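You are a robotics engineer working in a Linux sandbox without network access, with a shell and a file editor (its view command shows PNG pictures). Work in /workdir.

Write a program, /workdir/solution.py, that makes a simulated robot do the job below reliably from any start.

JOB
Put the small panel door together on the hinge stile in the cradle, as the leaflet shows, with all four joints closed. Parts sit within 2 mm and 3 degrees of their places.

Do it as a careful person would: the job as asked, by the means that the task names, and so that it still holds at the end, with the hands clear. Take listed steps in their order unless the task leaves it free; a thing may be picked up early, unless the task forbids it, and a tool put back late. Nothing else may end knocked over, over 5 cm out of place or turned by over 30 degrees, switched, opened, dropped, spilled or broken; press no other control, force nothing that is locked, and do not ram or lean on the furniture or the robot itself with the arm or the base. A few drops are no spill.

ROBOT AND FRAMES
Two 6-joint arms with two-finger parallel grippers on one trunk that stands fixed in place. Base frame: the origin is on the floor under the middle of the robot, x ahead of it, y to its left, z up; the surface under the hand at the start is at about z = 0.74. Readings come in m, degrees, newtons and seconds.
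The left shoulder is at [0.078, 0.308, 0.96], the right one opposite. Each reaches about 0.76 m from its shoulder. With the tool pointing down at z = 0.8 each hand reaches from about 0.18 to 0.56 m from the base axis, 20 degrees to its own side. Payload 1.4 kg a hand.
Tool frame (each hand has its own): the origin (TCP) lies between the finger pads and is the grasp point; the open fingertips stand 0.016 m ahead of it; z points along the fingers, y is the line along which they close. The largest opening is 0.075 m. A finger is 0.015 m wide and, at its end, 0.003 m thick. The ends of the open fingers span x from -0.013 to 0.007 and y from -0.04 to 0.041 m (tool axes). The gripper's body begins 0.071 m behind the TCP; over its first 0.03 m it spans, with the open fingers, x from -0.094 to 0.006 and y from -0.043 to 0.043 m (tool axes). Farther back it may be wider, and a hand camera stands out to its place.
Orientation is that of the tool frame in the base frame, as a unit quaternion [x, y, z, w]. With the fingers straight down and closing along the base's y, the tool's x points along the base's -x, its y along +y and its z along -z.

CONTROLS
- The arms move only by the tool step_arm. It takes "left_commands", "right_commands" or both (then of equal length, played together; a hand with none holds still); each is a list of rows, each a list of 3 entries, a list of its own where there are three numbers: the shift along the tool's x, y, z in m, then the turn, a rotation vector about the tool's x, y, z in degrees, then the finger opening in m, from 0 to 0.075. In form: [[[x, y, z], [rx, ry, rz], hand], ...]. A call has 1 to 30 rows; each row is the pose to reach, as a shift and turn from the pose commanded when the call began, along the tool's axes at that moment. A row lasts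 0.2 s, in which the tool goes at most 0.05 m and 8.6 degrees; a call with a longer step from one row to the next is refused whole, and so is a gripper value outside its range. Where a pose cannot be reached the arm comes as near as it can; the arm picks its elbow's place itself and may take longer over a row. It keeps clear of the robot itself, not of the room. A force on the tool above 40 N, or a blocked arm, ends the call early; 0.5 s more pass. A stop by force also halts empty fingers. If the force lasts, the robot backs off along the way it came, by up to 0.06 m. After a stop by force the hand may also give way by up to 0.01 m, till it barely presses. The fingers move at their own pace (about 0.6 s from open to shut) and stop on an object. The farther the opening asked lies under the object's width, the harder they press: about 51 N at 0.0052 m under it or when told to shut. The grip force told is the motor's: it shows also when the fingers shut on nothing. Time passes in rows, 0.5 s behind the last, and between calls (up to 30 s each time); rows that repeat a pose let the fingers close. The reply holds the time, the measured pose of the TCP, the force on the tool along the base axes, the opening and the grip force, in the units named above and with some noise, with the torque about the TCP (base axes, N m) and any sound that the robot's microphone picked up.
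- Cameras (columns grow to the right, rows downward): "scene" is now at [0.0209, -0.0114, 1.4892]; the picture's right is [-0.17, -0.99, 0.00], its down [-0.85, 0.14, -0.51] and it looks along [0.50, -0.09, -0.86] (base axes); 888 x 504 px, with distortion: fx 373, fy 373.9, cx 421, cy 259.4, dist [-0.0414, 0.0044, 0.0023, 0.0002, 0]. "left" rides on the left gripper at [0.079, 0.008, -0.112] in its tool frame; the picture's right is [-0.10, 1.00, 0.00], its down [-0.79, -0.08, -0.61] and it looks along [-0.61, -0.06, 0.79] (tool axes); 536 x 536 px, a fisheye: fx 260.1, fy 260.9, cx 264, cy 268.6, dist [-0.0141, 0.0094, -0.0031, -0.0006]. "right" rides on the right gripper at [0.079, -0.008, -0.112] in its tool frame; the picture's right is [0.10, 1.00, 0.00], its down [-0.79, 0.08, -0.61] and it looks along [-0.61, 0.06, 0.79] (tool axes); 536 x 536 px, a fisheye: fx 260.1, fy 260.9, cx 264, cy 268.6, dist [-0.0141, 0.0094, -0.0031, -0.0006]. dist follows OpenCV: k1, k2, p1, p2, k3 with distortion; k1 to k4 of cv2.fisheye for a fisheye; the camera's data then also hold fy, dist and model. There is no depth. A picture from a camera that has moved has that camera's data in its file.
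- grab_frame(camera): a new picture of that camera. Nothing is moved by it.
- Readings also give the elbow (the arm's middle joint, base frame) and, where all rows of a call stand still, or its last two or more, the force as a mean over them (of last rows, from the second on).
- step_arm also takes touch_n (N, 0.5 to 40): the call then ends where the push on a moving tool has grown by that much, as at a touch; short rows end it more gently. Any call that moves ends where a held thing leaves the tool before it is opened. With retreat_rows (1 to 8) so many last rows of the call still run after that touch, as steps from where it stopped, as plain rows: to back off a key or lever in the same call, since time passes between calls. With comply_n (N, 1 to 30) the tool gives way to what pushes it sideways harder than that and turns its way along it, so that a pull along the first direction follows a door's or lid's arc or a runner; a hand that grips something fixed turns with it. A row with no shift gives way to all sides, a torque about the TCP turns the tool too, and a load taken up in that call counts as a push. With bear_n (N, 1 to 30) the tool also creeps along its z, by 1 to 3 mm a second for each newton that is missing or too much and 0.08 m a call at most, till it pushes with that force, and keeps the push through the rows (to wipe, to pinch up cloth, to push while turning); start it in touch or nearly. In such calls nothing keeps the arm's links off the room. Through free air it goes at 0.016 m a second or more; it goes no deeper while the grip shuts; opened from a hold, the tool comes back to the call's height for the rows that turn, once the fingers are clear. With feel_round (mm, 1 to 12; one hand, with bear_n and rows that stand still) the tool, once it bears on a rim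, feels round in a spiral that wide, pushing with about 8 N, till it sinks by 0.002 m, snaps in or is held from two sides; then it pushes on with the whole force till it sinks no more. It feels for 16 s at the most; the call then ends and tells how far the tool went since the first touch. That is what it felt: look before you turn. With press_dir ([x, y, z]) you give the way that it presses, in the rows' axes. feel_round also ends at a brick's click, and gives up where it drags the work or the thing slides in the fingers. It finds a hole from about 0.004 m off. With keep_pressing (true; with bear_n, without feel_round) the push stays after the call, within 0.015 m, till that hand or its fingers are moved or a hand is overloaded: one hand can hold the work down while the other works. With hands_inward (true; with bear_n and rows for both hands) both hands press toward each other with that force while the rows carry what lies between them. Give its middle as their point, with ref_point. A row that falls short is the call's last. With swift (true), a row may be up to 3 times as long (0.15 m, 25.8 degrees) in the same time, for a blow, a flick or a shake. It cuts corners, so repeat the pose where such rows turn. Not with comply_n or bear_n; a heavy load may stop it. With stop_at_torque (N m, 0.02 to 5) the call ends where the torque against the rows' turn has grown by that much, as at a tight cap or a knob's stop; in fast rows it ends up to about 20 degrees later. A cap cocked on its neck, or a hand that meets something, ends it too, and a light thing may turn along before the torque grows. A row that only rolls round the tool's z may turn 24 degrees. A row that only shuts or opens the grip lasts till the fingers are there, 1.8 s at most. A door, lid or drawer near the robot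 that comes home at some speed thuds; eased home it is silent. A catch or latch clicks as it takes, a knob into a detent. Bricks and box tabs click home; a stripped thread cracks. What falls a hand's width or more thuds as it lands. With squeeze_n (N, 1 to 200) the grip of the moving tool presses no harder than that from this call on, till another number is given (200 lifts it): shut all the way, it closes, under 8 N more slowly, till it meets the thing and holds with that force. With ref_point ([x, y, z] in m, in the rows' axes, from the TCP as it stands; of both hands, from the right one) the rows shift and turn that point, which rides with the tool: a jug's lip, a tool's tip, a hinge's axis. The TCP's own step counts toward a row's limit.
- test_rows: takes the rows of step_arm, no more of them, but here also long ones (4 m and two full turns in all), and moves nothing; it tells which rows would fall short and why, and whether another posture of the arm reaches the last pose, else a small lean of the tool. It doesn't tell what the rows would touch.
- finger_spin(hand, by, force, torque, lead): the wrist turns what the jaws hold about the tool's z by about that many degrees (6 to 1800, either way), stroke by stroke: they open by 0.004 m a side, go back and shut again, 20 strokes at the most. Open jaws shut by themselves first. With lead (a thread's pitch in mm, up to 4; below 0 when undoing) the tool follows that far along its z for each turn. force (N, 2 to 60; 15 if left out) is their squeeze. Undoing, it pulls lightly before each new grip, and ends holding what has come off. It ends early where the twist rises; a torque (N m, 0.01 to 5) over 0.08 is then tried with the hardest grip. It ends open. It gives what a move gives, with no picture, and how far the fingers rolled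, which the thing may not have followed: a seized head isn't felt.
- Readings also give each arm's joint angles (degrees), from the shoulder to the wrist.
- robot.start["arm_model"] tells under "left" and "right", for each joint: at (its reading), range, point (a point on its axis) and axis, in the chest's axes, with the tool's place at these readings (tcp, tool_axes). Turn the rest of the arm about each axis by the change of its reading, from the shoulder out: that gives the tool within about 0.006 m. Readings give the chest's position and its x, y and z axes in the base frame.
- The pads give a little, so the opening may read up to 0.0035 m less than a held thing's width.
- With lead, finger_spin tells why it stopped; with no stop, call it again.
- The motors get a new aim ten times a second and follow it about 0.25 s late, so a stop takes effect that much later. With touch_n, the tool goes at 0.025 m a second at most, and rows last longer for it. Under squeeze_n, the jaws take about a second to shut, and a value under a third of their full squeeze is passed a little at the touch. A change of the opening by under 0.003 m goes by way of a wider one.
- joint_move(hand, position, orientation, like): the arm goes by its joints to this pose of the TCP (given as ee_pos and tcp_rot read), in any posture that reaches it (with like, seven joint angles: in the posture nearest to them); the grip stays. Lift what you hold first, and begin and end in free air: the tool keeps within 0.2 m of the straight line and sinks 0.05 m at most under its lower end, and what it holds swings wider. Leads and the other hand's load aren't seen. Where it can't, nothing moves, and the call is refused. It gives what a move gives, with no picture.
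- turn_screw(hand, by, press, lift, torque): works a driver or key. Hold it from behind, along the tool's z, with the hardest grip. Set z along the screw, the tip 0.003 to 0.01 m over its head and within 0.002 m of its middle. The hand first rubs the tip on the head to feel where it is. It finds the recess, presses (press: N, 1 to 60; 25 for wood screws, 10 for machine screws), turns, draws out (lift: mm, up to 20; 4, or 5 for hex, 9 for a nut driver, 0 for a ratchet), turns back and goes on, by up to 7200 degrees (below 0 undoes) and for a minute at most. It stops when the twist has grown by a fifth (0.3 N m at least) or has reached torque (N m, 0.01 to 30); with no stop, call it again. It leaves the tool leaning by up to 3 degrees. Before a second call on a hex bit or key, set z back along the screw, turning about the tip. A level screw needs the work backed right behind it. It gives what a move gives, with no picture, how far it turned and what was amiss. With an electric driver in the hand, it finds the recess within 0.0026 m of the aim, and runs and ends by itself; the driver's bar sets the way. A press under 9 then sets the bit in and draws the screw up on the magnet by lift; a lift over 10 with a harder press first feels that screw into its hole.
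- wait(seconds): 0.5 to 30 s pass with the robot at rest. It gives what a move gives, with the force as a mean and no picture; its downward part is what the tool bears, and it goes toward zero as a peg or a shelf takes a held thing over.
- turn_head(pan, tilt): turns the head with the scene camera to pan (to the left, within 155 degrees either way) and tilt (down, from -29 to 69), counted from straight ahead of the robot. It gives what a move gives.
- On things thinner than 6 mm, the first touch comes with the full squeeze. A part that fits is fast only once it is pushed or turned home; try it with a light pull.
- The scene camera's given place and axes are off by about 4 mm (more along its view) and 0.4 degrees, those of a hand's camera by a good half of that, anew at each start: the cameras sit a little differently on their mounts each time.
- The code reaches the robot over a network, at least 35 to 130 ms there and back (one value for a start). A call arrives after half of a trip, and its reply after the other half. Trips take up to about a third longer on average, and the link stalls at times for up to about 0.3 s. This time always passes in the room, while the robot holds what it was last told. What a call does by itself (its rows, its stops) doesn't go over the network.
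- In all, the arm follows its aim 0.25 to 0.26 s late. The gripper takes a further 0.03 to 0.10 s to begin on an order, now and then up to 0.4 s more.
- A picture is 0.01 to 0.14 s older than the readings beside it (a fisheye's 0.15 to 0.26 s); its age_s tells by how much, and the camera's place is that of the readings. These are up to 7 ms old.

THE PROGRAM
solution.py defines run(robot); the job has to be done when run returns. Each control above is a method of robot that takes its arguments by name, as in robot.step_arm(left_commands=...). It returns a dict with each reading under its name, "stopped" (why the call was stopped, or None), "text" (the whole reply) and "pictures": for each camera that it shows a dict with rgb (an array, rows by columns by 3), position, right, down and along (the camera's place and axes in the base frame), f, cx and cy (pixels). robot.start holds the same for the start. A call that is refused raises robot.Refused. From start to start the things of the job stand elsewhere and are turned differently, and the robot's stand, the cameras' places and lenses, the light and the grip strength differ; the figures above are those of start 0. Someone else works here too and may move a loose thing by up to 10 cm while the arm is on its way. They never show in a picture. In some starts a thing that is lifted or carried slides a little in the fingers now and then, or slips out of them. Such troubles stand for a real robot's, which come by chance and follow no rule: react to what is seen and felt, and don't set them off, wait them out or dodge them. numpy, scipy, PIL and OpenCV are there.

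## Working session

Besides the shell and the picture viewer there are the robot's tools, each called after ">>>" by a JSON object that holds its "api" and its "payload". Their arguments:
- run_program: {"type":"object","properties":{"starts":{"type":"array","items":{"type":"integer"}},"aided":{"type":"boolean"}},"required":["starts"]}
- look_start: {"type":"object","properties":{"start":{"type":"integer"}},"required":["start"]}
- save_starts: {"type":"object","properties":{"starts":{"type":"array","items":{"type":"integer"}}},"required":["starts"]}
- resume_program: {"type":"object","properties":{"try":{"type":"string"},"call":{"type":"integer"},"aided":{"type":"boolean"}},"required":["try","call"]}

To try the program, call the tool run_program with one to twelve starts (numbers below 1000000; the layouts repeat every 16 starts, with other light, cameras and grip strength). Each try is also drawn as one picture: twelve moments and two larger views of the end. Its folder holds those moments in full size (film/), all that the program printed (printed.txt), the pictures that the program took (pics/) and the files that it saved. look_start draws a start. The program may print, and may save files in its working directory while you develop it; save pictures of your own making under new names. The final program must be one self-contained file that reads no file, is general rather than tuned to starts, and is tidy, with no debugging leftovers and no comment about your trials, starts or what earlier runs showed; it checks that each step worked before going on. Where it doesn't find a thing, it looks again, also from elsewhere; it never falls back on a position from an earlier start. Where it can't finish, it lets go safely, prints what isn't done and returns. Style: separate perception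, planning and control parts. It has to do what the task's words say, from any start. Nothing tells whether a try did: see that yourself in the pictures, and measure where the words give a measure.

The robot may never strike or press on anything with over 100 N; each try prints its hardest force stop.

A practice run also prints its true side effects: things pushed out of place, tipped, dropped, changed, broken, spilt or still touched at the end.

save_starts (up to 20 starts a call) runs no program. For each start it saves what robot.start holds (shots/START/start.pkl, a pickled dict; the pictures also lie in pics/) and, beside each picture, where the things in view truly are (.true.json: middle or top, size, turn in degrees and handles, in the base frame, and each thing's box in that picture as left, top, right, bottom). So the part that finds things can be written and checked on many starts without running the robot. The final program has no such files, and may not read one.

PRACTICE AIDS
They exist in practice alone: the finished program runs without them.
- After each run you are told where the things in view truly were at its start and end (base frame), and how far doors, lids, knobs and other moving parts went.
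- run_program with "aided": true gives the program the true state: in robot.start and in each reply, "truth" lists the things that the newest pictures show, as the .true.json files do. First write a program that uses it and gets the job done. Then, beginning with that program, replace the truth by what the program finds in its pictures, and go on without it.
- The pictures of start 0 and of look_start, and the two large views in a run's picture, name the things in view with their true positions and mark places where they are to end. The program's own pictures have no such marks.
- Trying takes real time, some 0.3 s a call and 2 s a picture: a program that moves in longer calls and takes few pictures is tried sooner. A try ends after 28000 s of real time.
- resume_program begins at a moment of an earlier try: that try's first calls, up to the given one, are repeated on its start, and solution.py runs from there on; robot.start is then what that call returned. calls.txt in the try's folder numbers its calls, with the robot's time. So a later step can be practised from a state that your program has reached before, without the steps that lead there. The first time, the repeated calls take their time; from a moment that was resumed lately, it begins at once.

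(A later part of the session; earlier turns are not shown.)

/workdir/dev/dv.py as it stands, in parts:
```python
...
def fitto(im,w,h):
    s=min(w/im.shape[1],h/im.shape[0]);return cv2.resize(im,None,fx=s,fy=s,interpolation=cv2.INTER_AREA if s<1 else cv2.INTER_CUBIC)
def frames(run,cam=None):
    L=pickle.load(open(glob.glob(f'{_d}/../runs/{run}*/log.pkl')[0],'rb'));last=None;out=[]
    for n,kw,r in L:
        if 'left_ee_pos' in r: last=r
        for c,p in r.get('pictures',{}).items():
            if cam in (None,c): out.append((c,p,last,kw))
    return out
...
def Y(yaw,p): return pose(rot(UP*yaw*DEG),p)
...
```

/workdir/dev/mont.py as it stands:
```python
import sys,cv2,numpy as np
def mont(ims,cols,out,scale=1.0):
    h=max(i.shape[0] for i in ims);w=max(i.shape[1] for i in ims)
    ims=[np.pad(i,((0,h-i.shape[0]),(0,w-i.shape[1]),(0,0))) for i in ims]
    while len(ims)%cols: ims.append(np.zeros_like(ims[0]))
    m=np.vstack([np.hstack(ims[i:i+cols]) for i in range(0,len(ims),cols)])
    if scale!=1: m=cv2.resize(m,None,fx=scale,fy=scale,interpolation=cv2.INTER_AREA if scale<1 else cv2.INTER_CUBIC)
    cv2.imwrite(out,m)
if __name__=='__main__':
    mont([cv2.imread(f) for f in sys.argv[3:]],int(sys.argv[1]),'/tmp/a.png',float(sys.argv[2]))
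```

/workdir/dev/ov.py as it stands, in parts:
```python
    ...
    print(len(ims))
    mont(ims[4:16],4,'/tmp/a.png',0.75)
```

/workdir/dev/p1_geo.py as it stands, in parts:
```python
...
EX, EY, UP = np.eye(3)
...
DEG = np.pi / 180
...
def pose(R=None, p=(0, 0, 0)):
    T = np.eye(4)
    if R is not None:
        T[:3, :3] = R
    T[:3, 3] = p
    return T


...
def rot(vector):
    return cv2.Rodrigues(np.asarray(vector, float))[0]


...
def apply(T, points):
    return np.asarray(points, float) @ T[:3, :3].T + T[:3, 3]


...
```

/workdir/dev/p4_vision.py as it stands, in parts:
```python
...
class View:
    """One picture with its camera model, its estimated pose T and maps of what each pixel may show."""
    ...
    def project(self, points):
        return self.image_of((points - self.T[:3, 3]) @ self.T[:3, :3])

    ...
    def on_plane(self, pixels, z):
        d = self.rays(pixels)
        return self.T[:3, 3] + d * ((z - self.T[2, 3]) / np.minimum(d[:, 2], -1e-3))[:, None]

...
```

>>> {"api": "run_program", "payload": {"starts": [16,17,18,19,20,21,22,23,24,25,26,27], "aided": true}}

```text
start 16: the program ran to its end; ended at 7 s after 6 calls; force stops 0; side effects: none; picture: runs/006_start16/film.png
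truly, at the start (base frame, m): door rail middle [0.655, 0.076, 0.749], turned 155.0 degrees; door rail middle [0.364, 0.401, 0.749], turned 28.0 degrees; plywood panel middle [0.542, -0.384, 0.81], turned -14.0 degrees; plain stile middle [0.523, -0.462, 0.78], turned -14.0 degrees; rail rest middle [0.471, 0.221, 0.755], turned -114.0 degrees; hinge stile middle [0.5, -0.11, 0.774], turned -90.0 degrees; panel rest middle [0.533, -0.423, 0.755], turned -14.0 degrees
truly, at the end (base frame, m): door rail middle [0.655, 0.076, 0.749], turned 155.0 degrees; door rail middle [0.364, 0.401, 0.749], turned 28.0 degrees; plywood panel middle [0.542, -0.384, 0.81], turned -14.0 degrees; plain stile middle [0.523, -0.462, 0.78], turned -14.0 degrees; panel rest middle [0.533, -0.423, 0.755], turned -14.0 degrees; rail rest middle [0.471, 0.221, 0.755], turned -114.0 degrees
/workdir/runs/006_start16 True
calls 6 cpu 0

start 17: the program ran to its end; ended at 9 s after 6 calls; force stops 0; side effects: none; picture: runs/006_start17/film.png
truly, at the start (base frame, m): door rail middle [0.545, 0.22, 0.782], turned -16.0 degrees; door rail middle [0.438, 0.007, 0.749], turned -20.0 degrees; plywood panel middle [0.544, -0.199, 0.81], turned -6.0 degrees; plain stile middle [0.535, -0.278, 0.78], turned -6.0 degrees; hinge stile middle [0.55, 0.039, 0.774], turned -90.0 degrees; rail rest middle [0.54, 0.33, 0.755], turned -90.0 degrees
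truly, at the end (base frame, m): door rail middle [0.545, 0.22, 0.782], turned -16.0 degrees; door rail middle [0.438, 0.007, 0.749], turned -20.0 degrees; plywood panel middle [0.544, -0.199, 0.81], turned -6.0 degrees; plain stile middle [0.535, -0.278, 0.78], turned -6.0 degrees; rail rest middle [0.54, 0.33, 0.755], turned -90.0 degrees
/workdir/runs/006_start17 True
calls 6 cpu 0

start 18: the program ran to its end; ended at 9 s after 6 calls; force stops 0; side effects: none; picture: runs/006_start18/film.png
truly, at the start (base frame, m): door rail middle [0.385, -0.033, 0.749], turned -155.0 degrees; door rail middle [0.383, 0.143, 0.749], turned 64.0 degrees; plywood panel middle [0.507, -0.312, 0.81], turned -5.0 degrees; plain stile middle [0.5, -0.392, 0.78], turned -5.0 degrees; hinge stile middle [0.5, -0.06, 0.774], turned -90.0 degrees; rail rest middle [0.49, 0.23, 0.755], turned -90.0 degrees; panel rest middle [0.504, -0.352, 0.755], turned -5.0 degrees
truly, at the end (base frame, m): door rail middle [0.385, -0.033, 0.749], turned -155.0 degrees; door rail middle [0.383, 0.143, 0.749], turned 64.0 degrees; plywood panel middle [0.507, -0.312, 0.81], turned -5.0 degrees; plain stile middle [0.5, -0.392, 0.78], turned -5.0 degrees; panel rest middle [0.504, -0.352, 0.755], turned -5.0 degrees
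/workdir/runs/006_start18 True
calls 6 cpu 0

start 19: the program ran to its end; ended at 10 s after 6 calls; force stops 0; side effects: none; picture: runs/006_start19/film.png
truly, at the start (base frame, m): door rail middle [0.444, 0.265, 0.749], turned 42.0 degrees; door rail middle [0.618, 0.142, 0.817], turned 143.0 degrees; plywood panel middle [0.482, -0.287, 0.81], turned 7.0 degrees; plain stile middle [0.493, -0.366, 0.78], turned 7.0 degrees; hinge stile middle [0.55, -0.01, 0.774], turned -90.0 degrees; panel rest middle [0.488, -0.326, 0.755], turned 7.0 degrees; rail rest middle [0.577, 0.269, 0.755], turned -91.0 degrees
truly, at the end (base frame, m): door rail middle [0.444, 0.265, 0.749], turned 42.0 degrees; door rail middle [0.618, 0.142, 0.817], turned 143.0 degrees; plywood panel middle [0.482, -0.287, 0.81], turned 7.0 degrees; plain stile middle [0.493, -0.366, 0.78], turned 7.0 degrees; panel rest middle [0.488, -0.326, 0.755], turned 7.0 degrees
/workdir/runs/006_start19 True
calls 6 cpu 0

start 20: the program ran to its end; ended at 7 s after 6 calls; force stops 0; side effects: none; picture: runs/006_start20/film.png
truly, at the start (base frame, m): door rail middle [0.68, -0.057, 0.749], turned -164.0 degrees; door rail middle [0.556, 0.144, 0.749], turned -101.0 degrees; plywood panel middle [0.516, -0.326, 0.81], turned -14.0 degrees; plain stile middle [0.496, -0.403, 0.78], turned -14.0 degrees; rail rest middle [0.54, 0.23, 0.755], turned -90.0 degrees; panel rest middle [0.506, -0.364, 0.755], turned -14.0 degrees
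truly, at the end (base frame, m): door rail middle [0.68, -0.057, 0.749], turned -164.0 degrees; door rail middle [0.556, 0.144, 0.749], turned -101.0 degrees; plywood panel middle [0.516, -0.326, 0.81], turned -14.0 degrees; plain stile middle [0.496, -0.403, 0.78], turned -14.0 degrees; panel rest middle [0.506, -0.364, 0.755], turned -14.0 degrees
/workdir/runs/006_start20 True
calls 6 cpu 0

start 21: the program ran to its end; ended at 8 s after 6 calls; force stops 0; side effects: none; picture: runs/006_start21/film.png
truly, at the start (base frame, m): door rail middle [0.48, 0.299, 0.749], turned 85.0 degrees; door rail middle [0.34, 0.187, 0.749], turned 172.0 degrees; plywood panel middle [0.584, -0.18, 0.81], turned -10.0 degrees; plain stile middle [0.571, -0.259, 0.78], turned -10.0 degrees; hinge stile middle [0.5, 0.09, 0.774], turned -90.0 degrees; rail rest middle [0.49, 0.38, 0.755], turned -90.0 degrees; panel rest middle [0.578, -0.22, 0.755], turned -10.0 degrees
truly, at the end (base frame, m): door rail middle [0.48, 0.299, 0.749], turned 85.0 degrees; door rail middle [0.34, 0.187, 0.749], turned 172.0 degrees; plywood panel middle [0.584, -0.18, 0.81], turned -10.0 degrees; plain stile middle [0.571, -0.259, 0.78], turned -10.0 degrees; rail rest middle [0.49, 0.38, 0.755], turned -90.0 degrees
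/workdir/runs/006_start21 True
calls 6 cpu 0

start 22: the program ran to its end; ended at 7 s after 6 calls; force stops 0; side effects: none; picture: runs/006_start22/film.png
truly, at the start (base frame, m): door rail middle [0.528, 0.238, 0.749], turned -75.0 degrees; door rail middle [0.507, 0.254, 0.77], turned 9.0 degrees; plywood panel middle [0.492, -0.222, 0.81], turned 5.0 degrees; plain stile middle [0.498, -0.302, 0.78], turned 5.0 degrees; panel rest middle [0.495, -0.262, 0.755], turned 5.0 degrees; rail rest middle [0.55, 0.38, 0.755], turned -81.0 degrees
truly, at the end (base frame, m): door rail middle [0.528, 0.238, 0.749], turned -75.0 degrees; door rail middle [0.507, 0.254, 0.77], turned 9.0 degrees; plywood panel middle [0.492, -0.222, 0.81], turned 5.0 degrees; plain stile middle [0.498, -0.302, 0.78], turned 5.0 degrees; panel rest middle [0.495, -0.262, 0.755], turned 5.0 degrees; rail rest middle [0.55, 0.38, 0.755], turned -81.0 degrees
/workdir/runs/006_start22 True
calls 6 cpu 0

start 23: the program ran to its end; ended at 7 s after 6 calls; force stops 0; side effects: none; picture: runs/006_start23/film.png
truly, at the start (base frame, m): door rail middle [0.382, 0.115, 0.749], turned 53.0 degrees; door rail middle [0.661, 0.22, 0.749], turned 169.0 degrees; plywood panel middle [0.453, -0.293, 0.81], turned -24.0 degrees; plain stile middle [0.421, -0.367, 0.78], turned -24.0 degrees; panel rest middle [0.437, -0.33, 0.755], turned -24.0 degrees; rail rest middle [0.49, 0.23, 0.755], turned -90.0 degrees
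truly, at the end (base frame, m): door rail middle [0.382, 0.115, 0.749], turned 53.0 degrees; door rail middle [0.661, 0.22, 0.749], turned 169.0 degrees; plywood panel middle [0.453, -0.293, 0.81], turned -24.0 degrees; plain stile middle [0.421, -0.367, 0.78], turned -24.0 degrees; panel rest middle [0.437, -0.33, 0.755], turned -24.0 degrees
/workdir/runs/006_start23 True
calls 6 cpu 0

start 24: the program ran to its end; ended at 8 s after 6 calls; force stops 0; side effects: none; picture: runs/006_start24/film.png
truly, at the start (base frame, m): door rail middle [0.581, 0.143, 0.749], turned -140.0 degrees; door rail middle [0.57, 0.166, 0.768], turned -43.0 degrees; plywood panel middle [0.465, -0.202, 0.81], turned -74.0 degrees; plain stile middle [0.388, -0.224, 0.78], turned -74.0 degrees; panel rest middle [0.427, -0.213, 0.755], turned -74.0 degrees; hinge stile middle [0.629, -0.007, 0.774], turned -135.0 degrees
truly, at the end (base frame, m): door rail middle [0.581, 0.143, 0.749], turned -140.0 degrees; door rail middle [0.57, 0.166, 0.768], turned -43.0 degrees; plywood panel middle [0.465, -0.202, 0.81], turned -74.0 degrees; plain stile middle [0.388, -0.224, 0.78], turned -74.0 degrees; brass door pull middle [-0.011, -0.633, 0.754], turned -40.0 degrees; panel rest middle [0.427, -0.213, 0.755], turned -74.0 degrees; cardboard tray left inner wall middle [-0.097, -0.733, 0.741], turned to 0.0 degrees (shut 90.0, open 0.0)
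truly, parts that move: cardboard tray left inner wall turns from 90 (shut) to 0 (open) degrees: 0 at the start, 0 to 0 on the way, 0 at the end
/workdir/runs/006_start24 True
calls 6 cpu 0

start 25: the program ran to its end; ended at 8 s after 6 calls; force stops 0; side effects: none; picture: runs/006_start25/film.png
truly, at the start (base frame, m): door rail middle [0.732, 0.352, 0.749], turned -160.0 degrees; door rail middle [0.445, 0.149, 0.749], turned 15.0 degrees; plywood panel middle [0.466, -0.186, 0.81], turned 5.0 degrees; plain stile middle [0.473, -0.266, 0.78], turned 5.0 degrees; rail rest middle [0.473, 0.313, 0.755], turned -78.0 degrees; hinge stile middle [0.55, 0.04, 0.774], turned -90.0 degrees; panel rest middle [0.47, -0.226, 0.755], turned 5.0 degrees
truly, at the end (base frame, m): door rail middle [0.732, 0.352, 0.749], turned -160.0 degrees; door rail middle [0.445, 0.149, 0.749], turned 15.0 degrees; plywood panel middle [0.466, -0.186, 0.81], turned 5.0 degrees; plain stile middle [0.473, -0.266, 0.78], turned 5.0 degrees; rail rest middle [0.473, 0.313, 0.755], turned -78.0 degrees; panel rest middle [0.47, -0.226, 0.755], turned 5.0 degrees
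/workdir/runs/006_start25 True
calls 6 cpu 0

start 26: the program ran to its end; ended at 8 s after 6 calls; force stops 0; side effects: none; picture: runs/006_start26/film.png
truly, at the start (base frame, m): door rail middle [0.604, 0.14, 0.762], turned 67.0 degrees; door rail middle [0.373, -0.05, 0.749], turned -128.0 degrees; plywood panel middle [0.522, -0.281, 0.81], turned -22.0 degrees; plain stile middle [0.492, -0.355, 0.78], turned -22.0 degrees; hinge stile middle [0.5, -0.01, 0.774], turned -90.0 degrees; panel rest middle [0.507, -0.318, 0.755], turned -22.0 degrees; rail rest middle [0.534, 0.3, 0.755], turned -87.0 degrees
truly, at the end (base frame, m): door rail middle [0.604, 0.14, 0.762], turned 67.0 degrees; door rail middle [0.373, -0.05, 0.749], turned -128.0 degrees; plywood panel middle [0.522, -0.281, 0.81], turned -22.0 degrees; plain stile middle [0.492, -0.355, 0.78], turned -22.0 degrees; panel rest middle [0.507, -0.318, 0.755], turned -22.0 degrees
/workdir/runs/006_start26 True
calls 6 cpu 0

start 27: the program ran to its end; ended at 8 s after 6 calls; force stops 0; side effects: none; picture: runs/006_start27/film.png
truly, at the start (base frame, m): door rail middle [0.489, 0.401, 0.749], turned -175.0 degrees; door rail middle [0.534, 0.157, 0.749], turned -78.0 degrees; plywood panel middle [0.473, -0.267, 0.81], turned -15.0 degrees; plain stile middle [0.452, -0.344, 0.78], turned -15.0 degrees; rail rest middle [0.498, 0.268, 0.755], turned -93.0 degrees; hinge stile middle [0.55, -0.06, 0.774], turned -90.0 degrees; panel rest middle [0.463, -0.305, 0.755], turned -15.0 degrees
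truly, at the end (base frame, m): door rail middle [0.489, 0.401, 0.749], turned -175.0 degrees; door rail middle [0.534, 0.157, 0.749], turned -78.0 degrees; plywood panel middle [0.473, -0.267, 0.81], turned -15.0 degrees; plain stile middle [0.452, -0.344, 0.78], turned -15.0 degrees; panel rest middle [0.463, -0.305, 0.755], turned -15.0 degrees; rail rest middle [0.498, 0.268, 0.755], turned -93.0 degrees
/workdir/runs/006_start27 True
calls 6 cpu 0
```

>>> {"api": "run_program", "payload": {"starts": [28,29,30,31], "aided": true}}

```text
start 28: the program ran to its end; ended at 7 s after 6 calls; force stops 0; side effects: none; picture: runs/007_start28/film.png
truly, at the start (base frame, m): door rail middle [0.46, 0.025, 0.749], turned 152.0 degrees; door rail middle [0.67, -0.09, 0.774], turned 99.0 degrees; plywood panel middle [0.51, -0.36, 0.81], turned 28.0 degrees; plain stile middle [0.548, -0.43, 0.78], turned 28.0 degrees; rail rest middle [0.59, 0.23, 0.755], turned -90.0 degrees; panel rest middle [0.529, -0.395, 0.755], turned 28.0 degrees
truly, at the end (base frame, m): door rail middle [0.46, 0.025, 0.749], turned 152.0 degrees; door rail middle [0.67, -0.09, 0.774], turned 99.0 degrees; plywood panel middle [0.51, -0.36, 0.81], turned 28.0 degrees; plain stile middle [0.548, -0.43, 0.78], turned 28.0 degrees; panel rest middle [0.529, -0.395, 0.755], turned 28.0 degrees
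/workdir/runs/007_start28 True
calls 6 cpu 0

start 29: the program ran to its end; ended at 8 s after 6 calls; force stops 0; side effects: none; picture: runs/007_start29/film.png
truly, at the start (base frame, m): door rail middle [0.397, 0.146, 0.749], turned 18.0 degrees; door rail middle [0.382, 0.387, 0.749], turned -103.0 degrees; plywood panel middle [0.456, -0.203, 0.81], turned 7.0 degrees; plain stile middle [0.466, -0.283, 0.78], turned 7.0 degrees; hinge stile middle [0.5, 0.04, 0.774], turned -90.0 degrees; rail rest middle [0.536, 0.333, 0.755], turned -99.0 degrees; panel rest middle [0.461, -0.243, 0.755], turned 7.0 degrees
truly, at the end (base frame, m): door rail middle [0.397, 0.146, 0.749], turned 18.0 degrees; door rail middle [0.382, 0.387, 0.749], turned -103.0 degrees; plywood panel middle [0.456, -0.203, 0.81], turned 7.0 degrees; plain stile middle [0.466, -0.283, 0.78], turned 7.0 degrees; panel rest middle [0.461, -0.243, 0.755], turned 7.0 degrees; rail rest middle [0.536, 0.333, 0.755], turned -99.0 degrees
/workdir/runs/007_start29 True
calls 6 cpu 0

start 30: the program ran to its end; ended at 8 s after 6 calls; force stops 0; side effects: none; picture: runs/007_start30/film.png
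truly, at the start (base frame, m): door rail middle [0.4, 0.299, 0.762], turned 29.0 degrees; door rail middle [0.384, 0.207, 0.749], turned 8.0 degrees; plywood panel middle [0.434, -0.19, 0.81], turned 12.0 degrees; plain stile middle [0.45, -0.268, 0.78], turned 12.0 degrees; hinge stile middle [0.5, 0.09, 0.774], turned -90.0 degrees; rail rest middle [0.49, 0.38, 0.755], turned -90.0 degrees; panel rest middle [0.442, -0.229, 0.755], turned 12.0 degrees
truly, at the end (base frame, m): door rail middle [0.4, 0.299, 0.762], turned 29.0 degrees; door rail middle [0.384, 0.207, 0.749], turned 8.0 degrees; plywood panel middle [0.434, -0.19, 0.81], turned 12.0 degrees; plain stile middle [0.45, -0.268, 0.78], turned 12.0 degrees; rail rest middle [0.49, 0.38, 0.755], turned -90.0 degrees; panel rest middle [0.442, -0.229, 0.755], turned 12.0 degrees
/workdir/runs/007_start30 True
calls 6 cpu 0

start 31: the program ran to its end; ended at 9 s after 6 calls; force stops 0; side effects: none; picture: runs/007_start31/film.png
truly, at the start (base frame, m): door rail middle [0.388, 0.198, 0.749], turned 44.0 degrees; door rail middle [0.633, 0.485, 0.749], turned 3.0 degrees; plywood panel middle [0.466, -0.203, 0.81], turned 23.0 degrees; plain stile middle [0.498, -0.276, 0.78], turned 23.0 degrees; hinge stile middle [0.5, 0.09, 0.774], turned -90.0 degrees; panel rest middle [0.482, -0.239, 0.755], turned 23.0 degrees; rail rest middle [0.49, 0.38, 0.755], turned -90.0 degrees
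truly, at the end (base frame, m): door rail middle [0.388, 0.198, 0.749], turned 44.0 degrees; door rail middle [0.633, 0.485, 0.749], turned 3.0 degrees; plywood panel middle [0.466, -0.203, 0.81], turned 23.0 degrees; plain stile middle [0.498, -0.276, 0.78], turned 23.0 degrees; rail rest middle [0.49, 0.38, 0.755], turned -90.0 degrees
/workdir/runs/007_start31 True
calls 6 cpu 0
```

```bash
cd /workdir/dev; cat >> dv.py <<'E'

def rundir(tag):
    return sorted(glob.glob(f'{_d}/../runs/*{tag}'))[-1]
def getlog(tag): return pickle.load(open(rundir(tag)+'/log.pkl','rb'))
E
cat > t.py <<'E'
from dv import *
ims=[];ms=[]
for i in range(16,32):
    p=getlog(f'start{i}')[-1][2]['pictures']['scene'];v=View(p)
    c=v.project(np.array([[.85,.62,.74],[.25,.62,.74],[.25,-.62,.74],[.85,-.62,.74],[.8,0,.9]]))
    im=p['rgb'][...,::-1]
    lo=np.clip(c.min(0),0,None).astype(int);hi=c.max(0).astype(int)
    im=fitto(im[lo[1]:hi[1],lo[0]:hi[0]].copy(),490,220);cv2.putText(im,str(i-16),(5,20),0,.7,(0,255,255),2);ims.append(im)
    m=(np.dstack([v.maps[...,2],v.maps[...,0]+v.maps[...,2],v.maps[...,1]+v.maps[...,0]+v.maps[...,2]])*255).clip(0,255).astype(np.uint8)
    ms.append(fitto(m[lo[1]:hi[1],lo[0]:hi[0]].copy(),490,220))
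mont(sum([ims[k:k+4]+ms[k:k+4] for k in range(0,16,4)],[]),4,'/tmp/a.png')
E
python t.py
```

```text
(no output)
```

View /tmp/a.png

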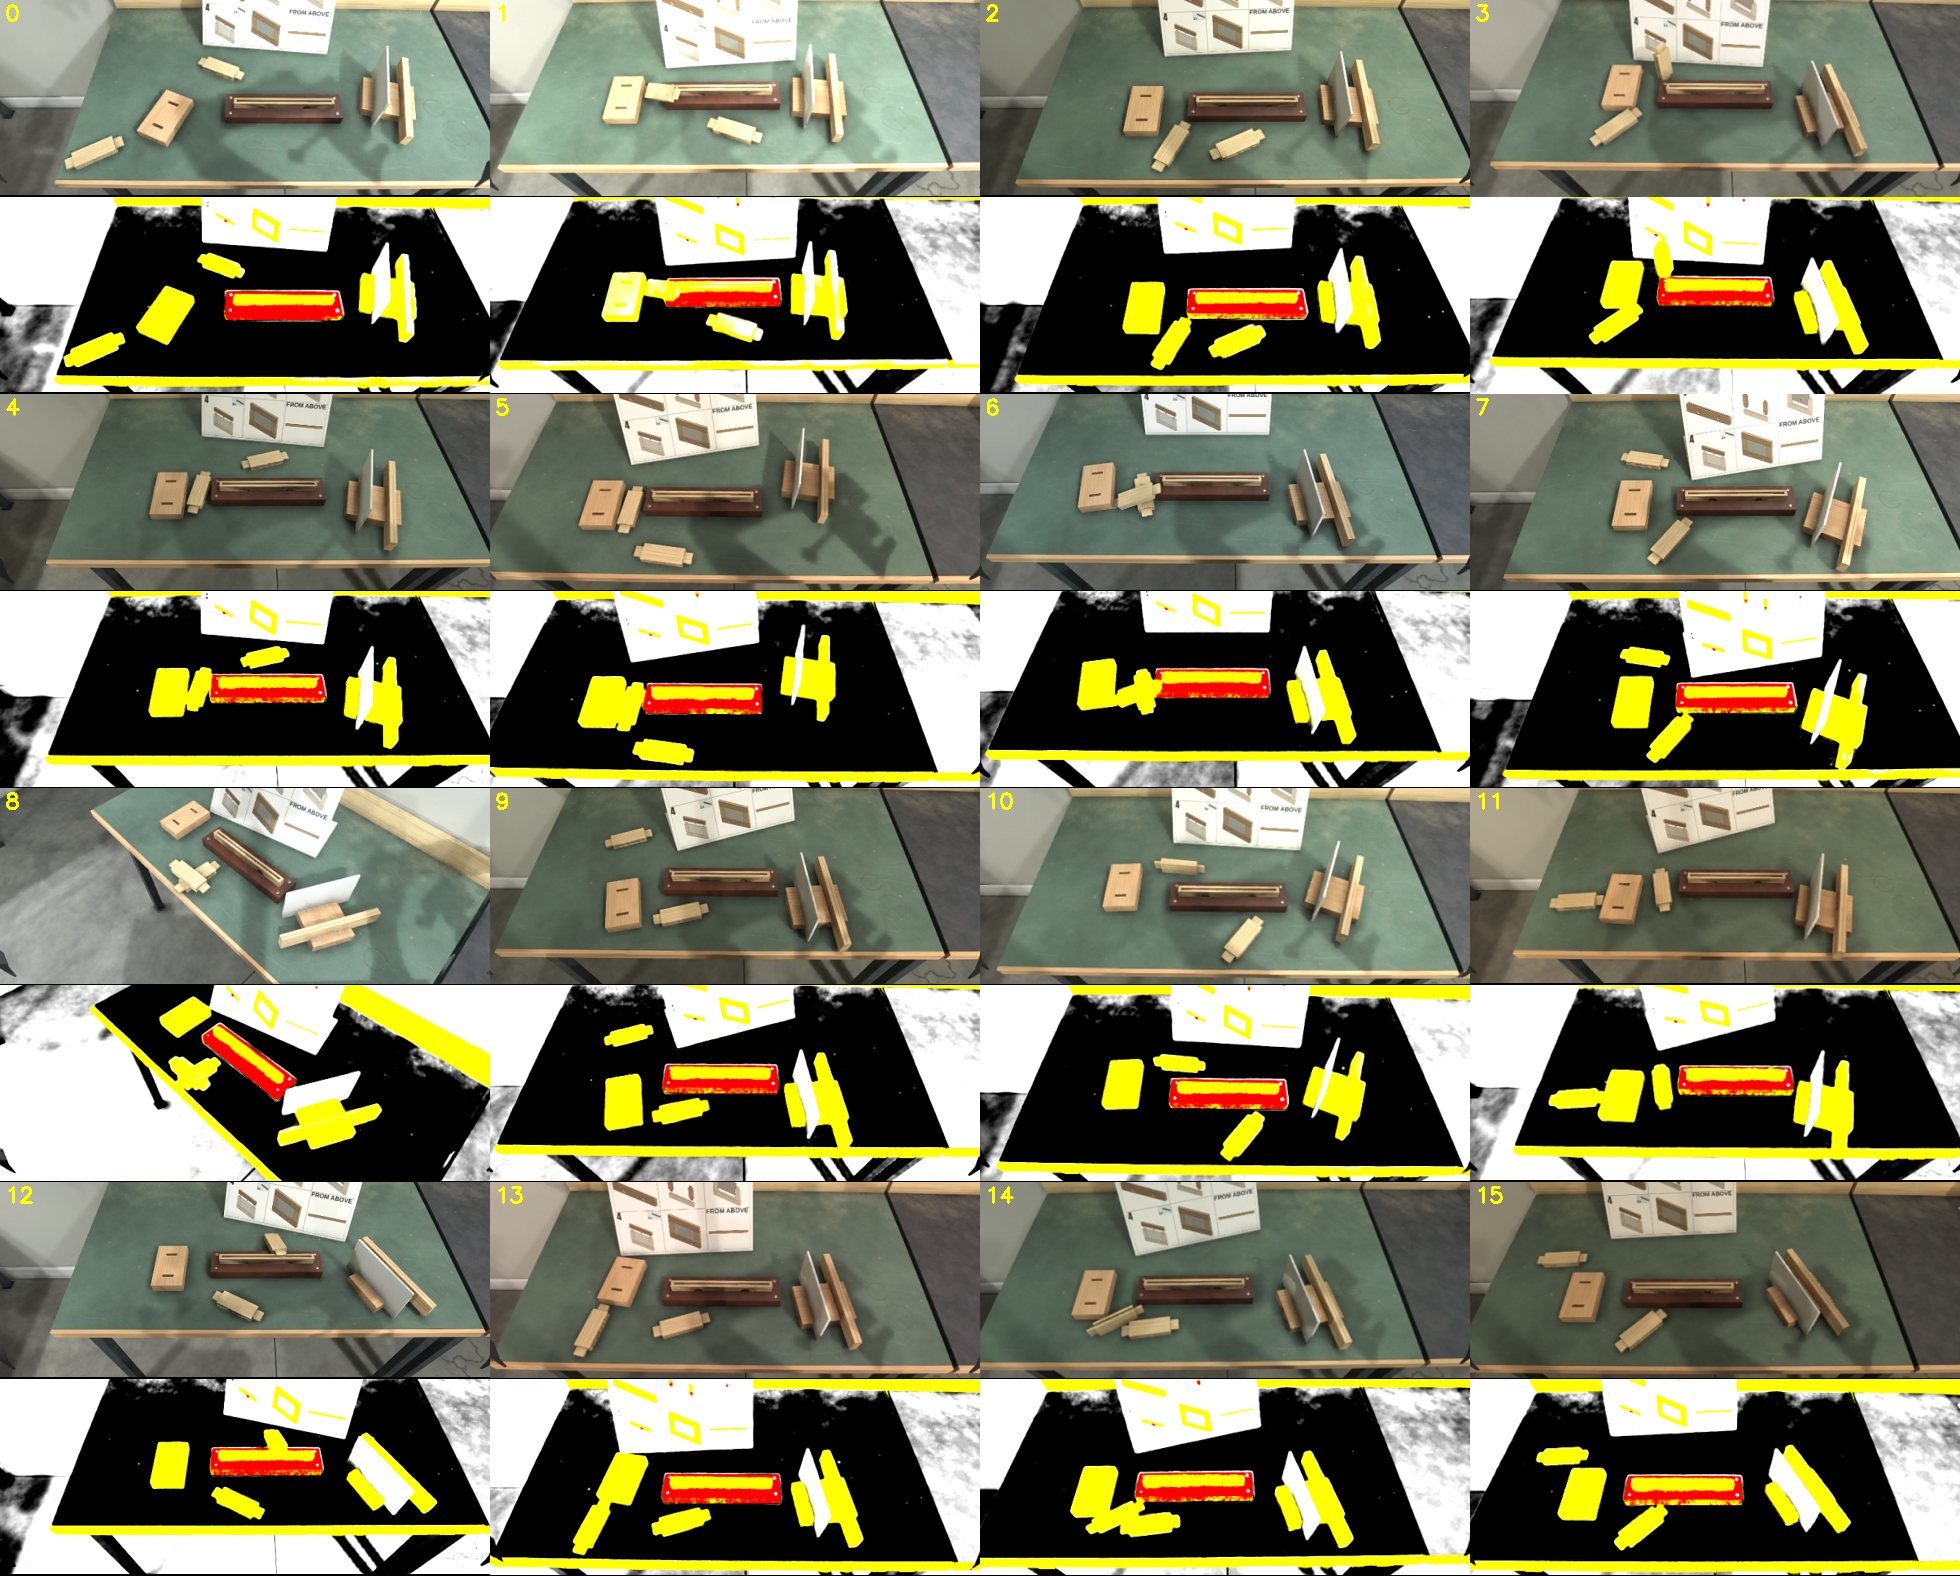

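```bash
cd /workdir/dev; cat > t.py <<'E'
from dv import *
p=getlog('start17')[-1][2]['pictures']['scene'];v=View(p);print(v.tint)
for P in ([.438,.007,.759],[.545,.22,.79],[.54,.33,.77],[.535,-.278,.803],[.78,0,.8]):
    u=v.project(np.array(P)).round().astype(int);print(p['rgb'][u[1],u[0]],v.maps[u[1],u[0]])
for i in (16,22,25,29):
    p=getlog(f'start{i}')[-1][2]['pictures']['scene'];v=View(p)
    light=np.log(p['rgb'][...,1]+3.)-v.tint[2]
    m=((light>.45)&(v.maps[...,2]>.5)).astype(np.uint8)
    n,l,st,_=cv2.connectedComponentsWithStats(m);u=v.project(np.array([.76,0.03,.79])).astype(int)
    k=np.bincount(l[u[1]-8:u[1]+8,u[0]-8:u[0]+8].ravel())[1:].argmax()+1
    c=cv2.findContours((l==k).astype(np.uint8),cv2.RETR_EXTERNAL,1)[0][0]
    c=cv2.approxPolyDP(cv2.convexHull(c),6,True)[:,0];P=v.on_plane(c,.74);print(i,c.tolist(),P[:,:2].round(3).tolist())
    cv2.imwrite(f'/tmp/l{i}.png',p['rgb'][:330,200:700,::-1])
E
python t.py; python mont.py 4 0.9 /tmp/l16.png /tmp/l22.png /tmp/l25.png /tmp/l29.png
```

```text
[-0.16 -0.14  5.19]
[255 255 211] [0.24 0.   0.76]
[254 254 201] [0.44 0.   0.56]
[254 255 207] [0.3 0.  0.7]
[255 255 250] [0. 0. 1.]
[255 255 255] [0. 0. 1.]
16 [[887, 0], [887, 212], [368, 187], [367, 70], [375, 22], [394, 0]] [[2.21, -2.491], [0.699, -1.326], [0.777, 0.147], [1.39, 0.201], [1.788, 0.199], [2.018, 0.126]]
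22 [[887, 0], [887, 190], [317, 176], [304, 51], [384, 0]] [[2.002, -2.172], [0.77, -1.287], [0.801, 0.279], [1.441, 0.426], [1.852, 0.159]]
25 [[887, 191], [342, 204], [144, 23], [142, 12], [151, 0], [887, 0]] [[0.755, -1.217], [0.695, 0.191], [1.607, 1.043], [1.696, 1.087], [1.797, 1.091], [1.88, -1.99]]
29 [[887, 0], [887, 73], [447, 209], [250, 216], [216, 0]] [[1.654, -1.653], [1.204, -1.373], [0.666, -0.055], [0.648, 0.366], [1.586, 0.689]]
```

View /tmp/a.png

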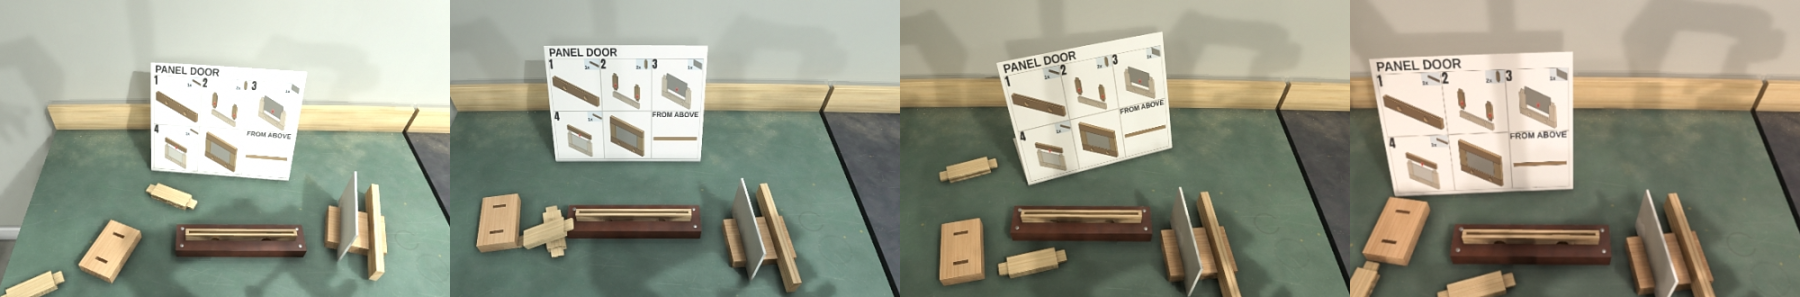

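```bash
cd /workdir/dev; cat > t.py <<'E'
from dv import *
from scipy.optimize import least_squares
for i,off,pts in ((22,450,[(555,160),(701,161),(708,46),(544,46)]),(25,900,[(1029,184),(1172,148),(1162,31),(996,62)]),(16,0,[(151,170),(290,180),(307,71),(151,62)])):
    v=View(getlog(f'start{i}')[-1][2]['pictures']['scene']);u=(np.array(pts)-[off,0])/.9+[200,0]
    def f(x):
        T=Y(x[2],[x[0],x[1],.74])@pose(rot(EX*-x[3]*DEG));return (v.project(apply(T,[[-x[4],0,0],[x[4],0,0],[x[4],0,x[5]],[-x[4],0,x[5]]]))-u).ravel()
    r=least_squares(f,[.75,0,-90,15,.2,.3]);print(r.x.round(3).tolist(),r.cost)
E
python t.py
```

```text
[0.792, 0.063, -90.452, 31.533, 0.216, 0.305] 0.03767393490296178
[0.763, -0.011, -70.658, 30.142, 0.212, 0.306] 0.3147718868451775
[0.749, -0.065, -95.688, 32.533, 0.213, 0.303] 0.01944406743634464
```

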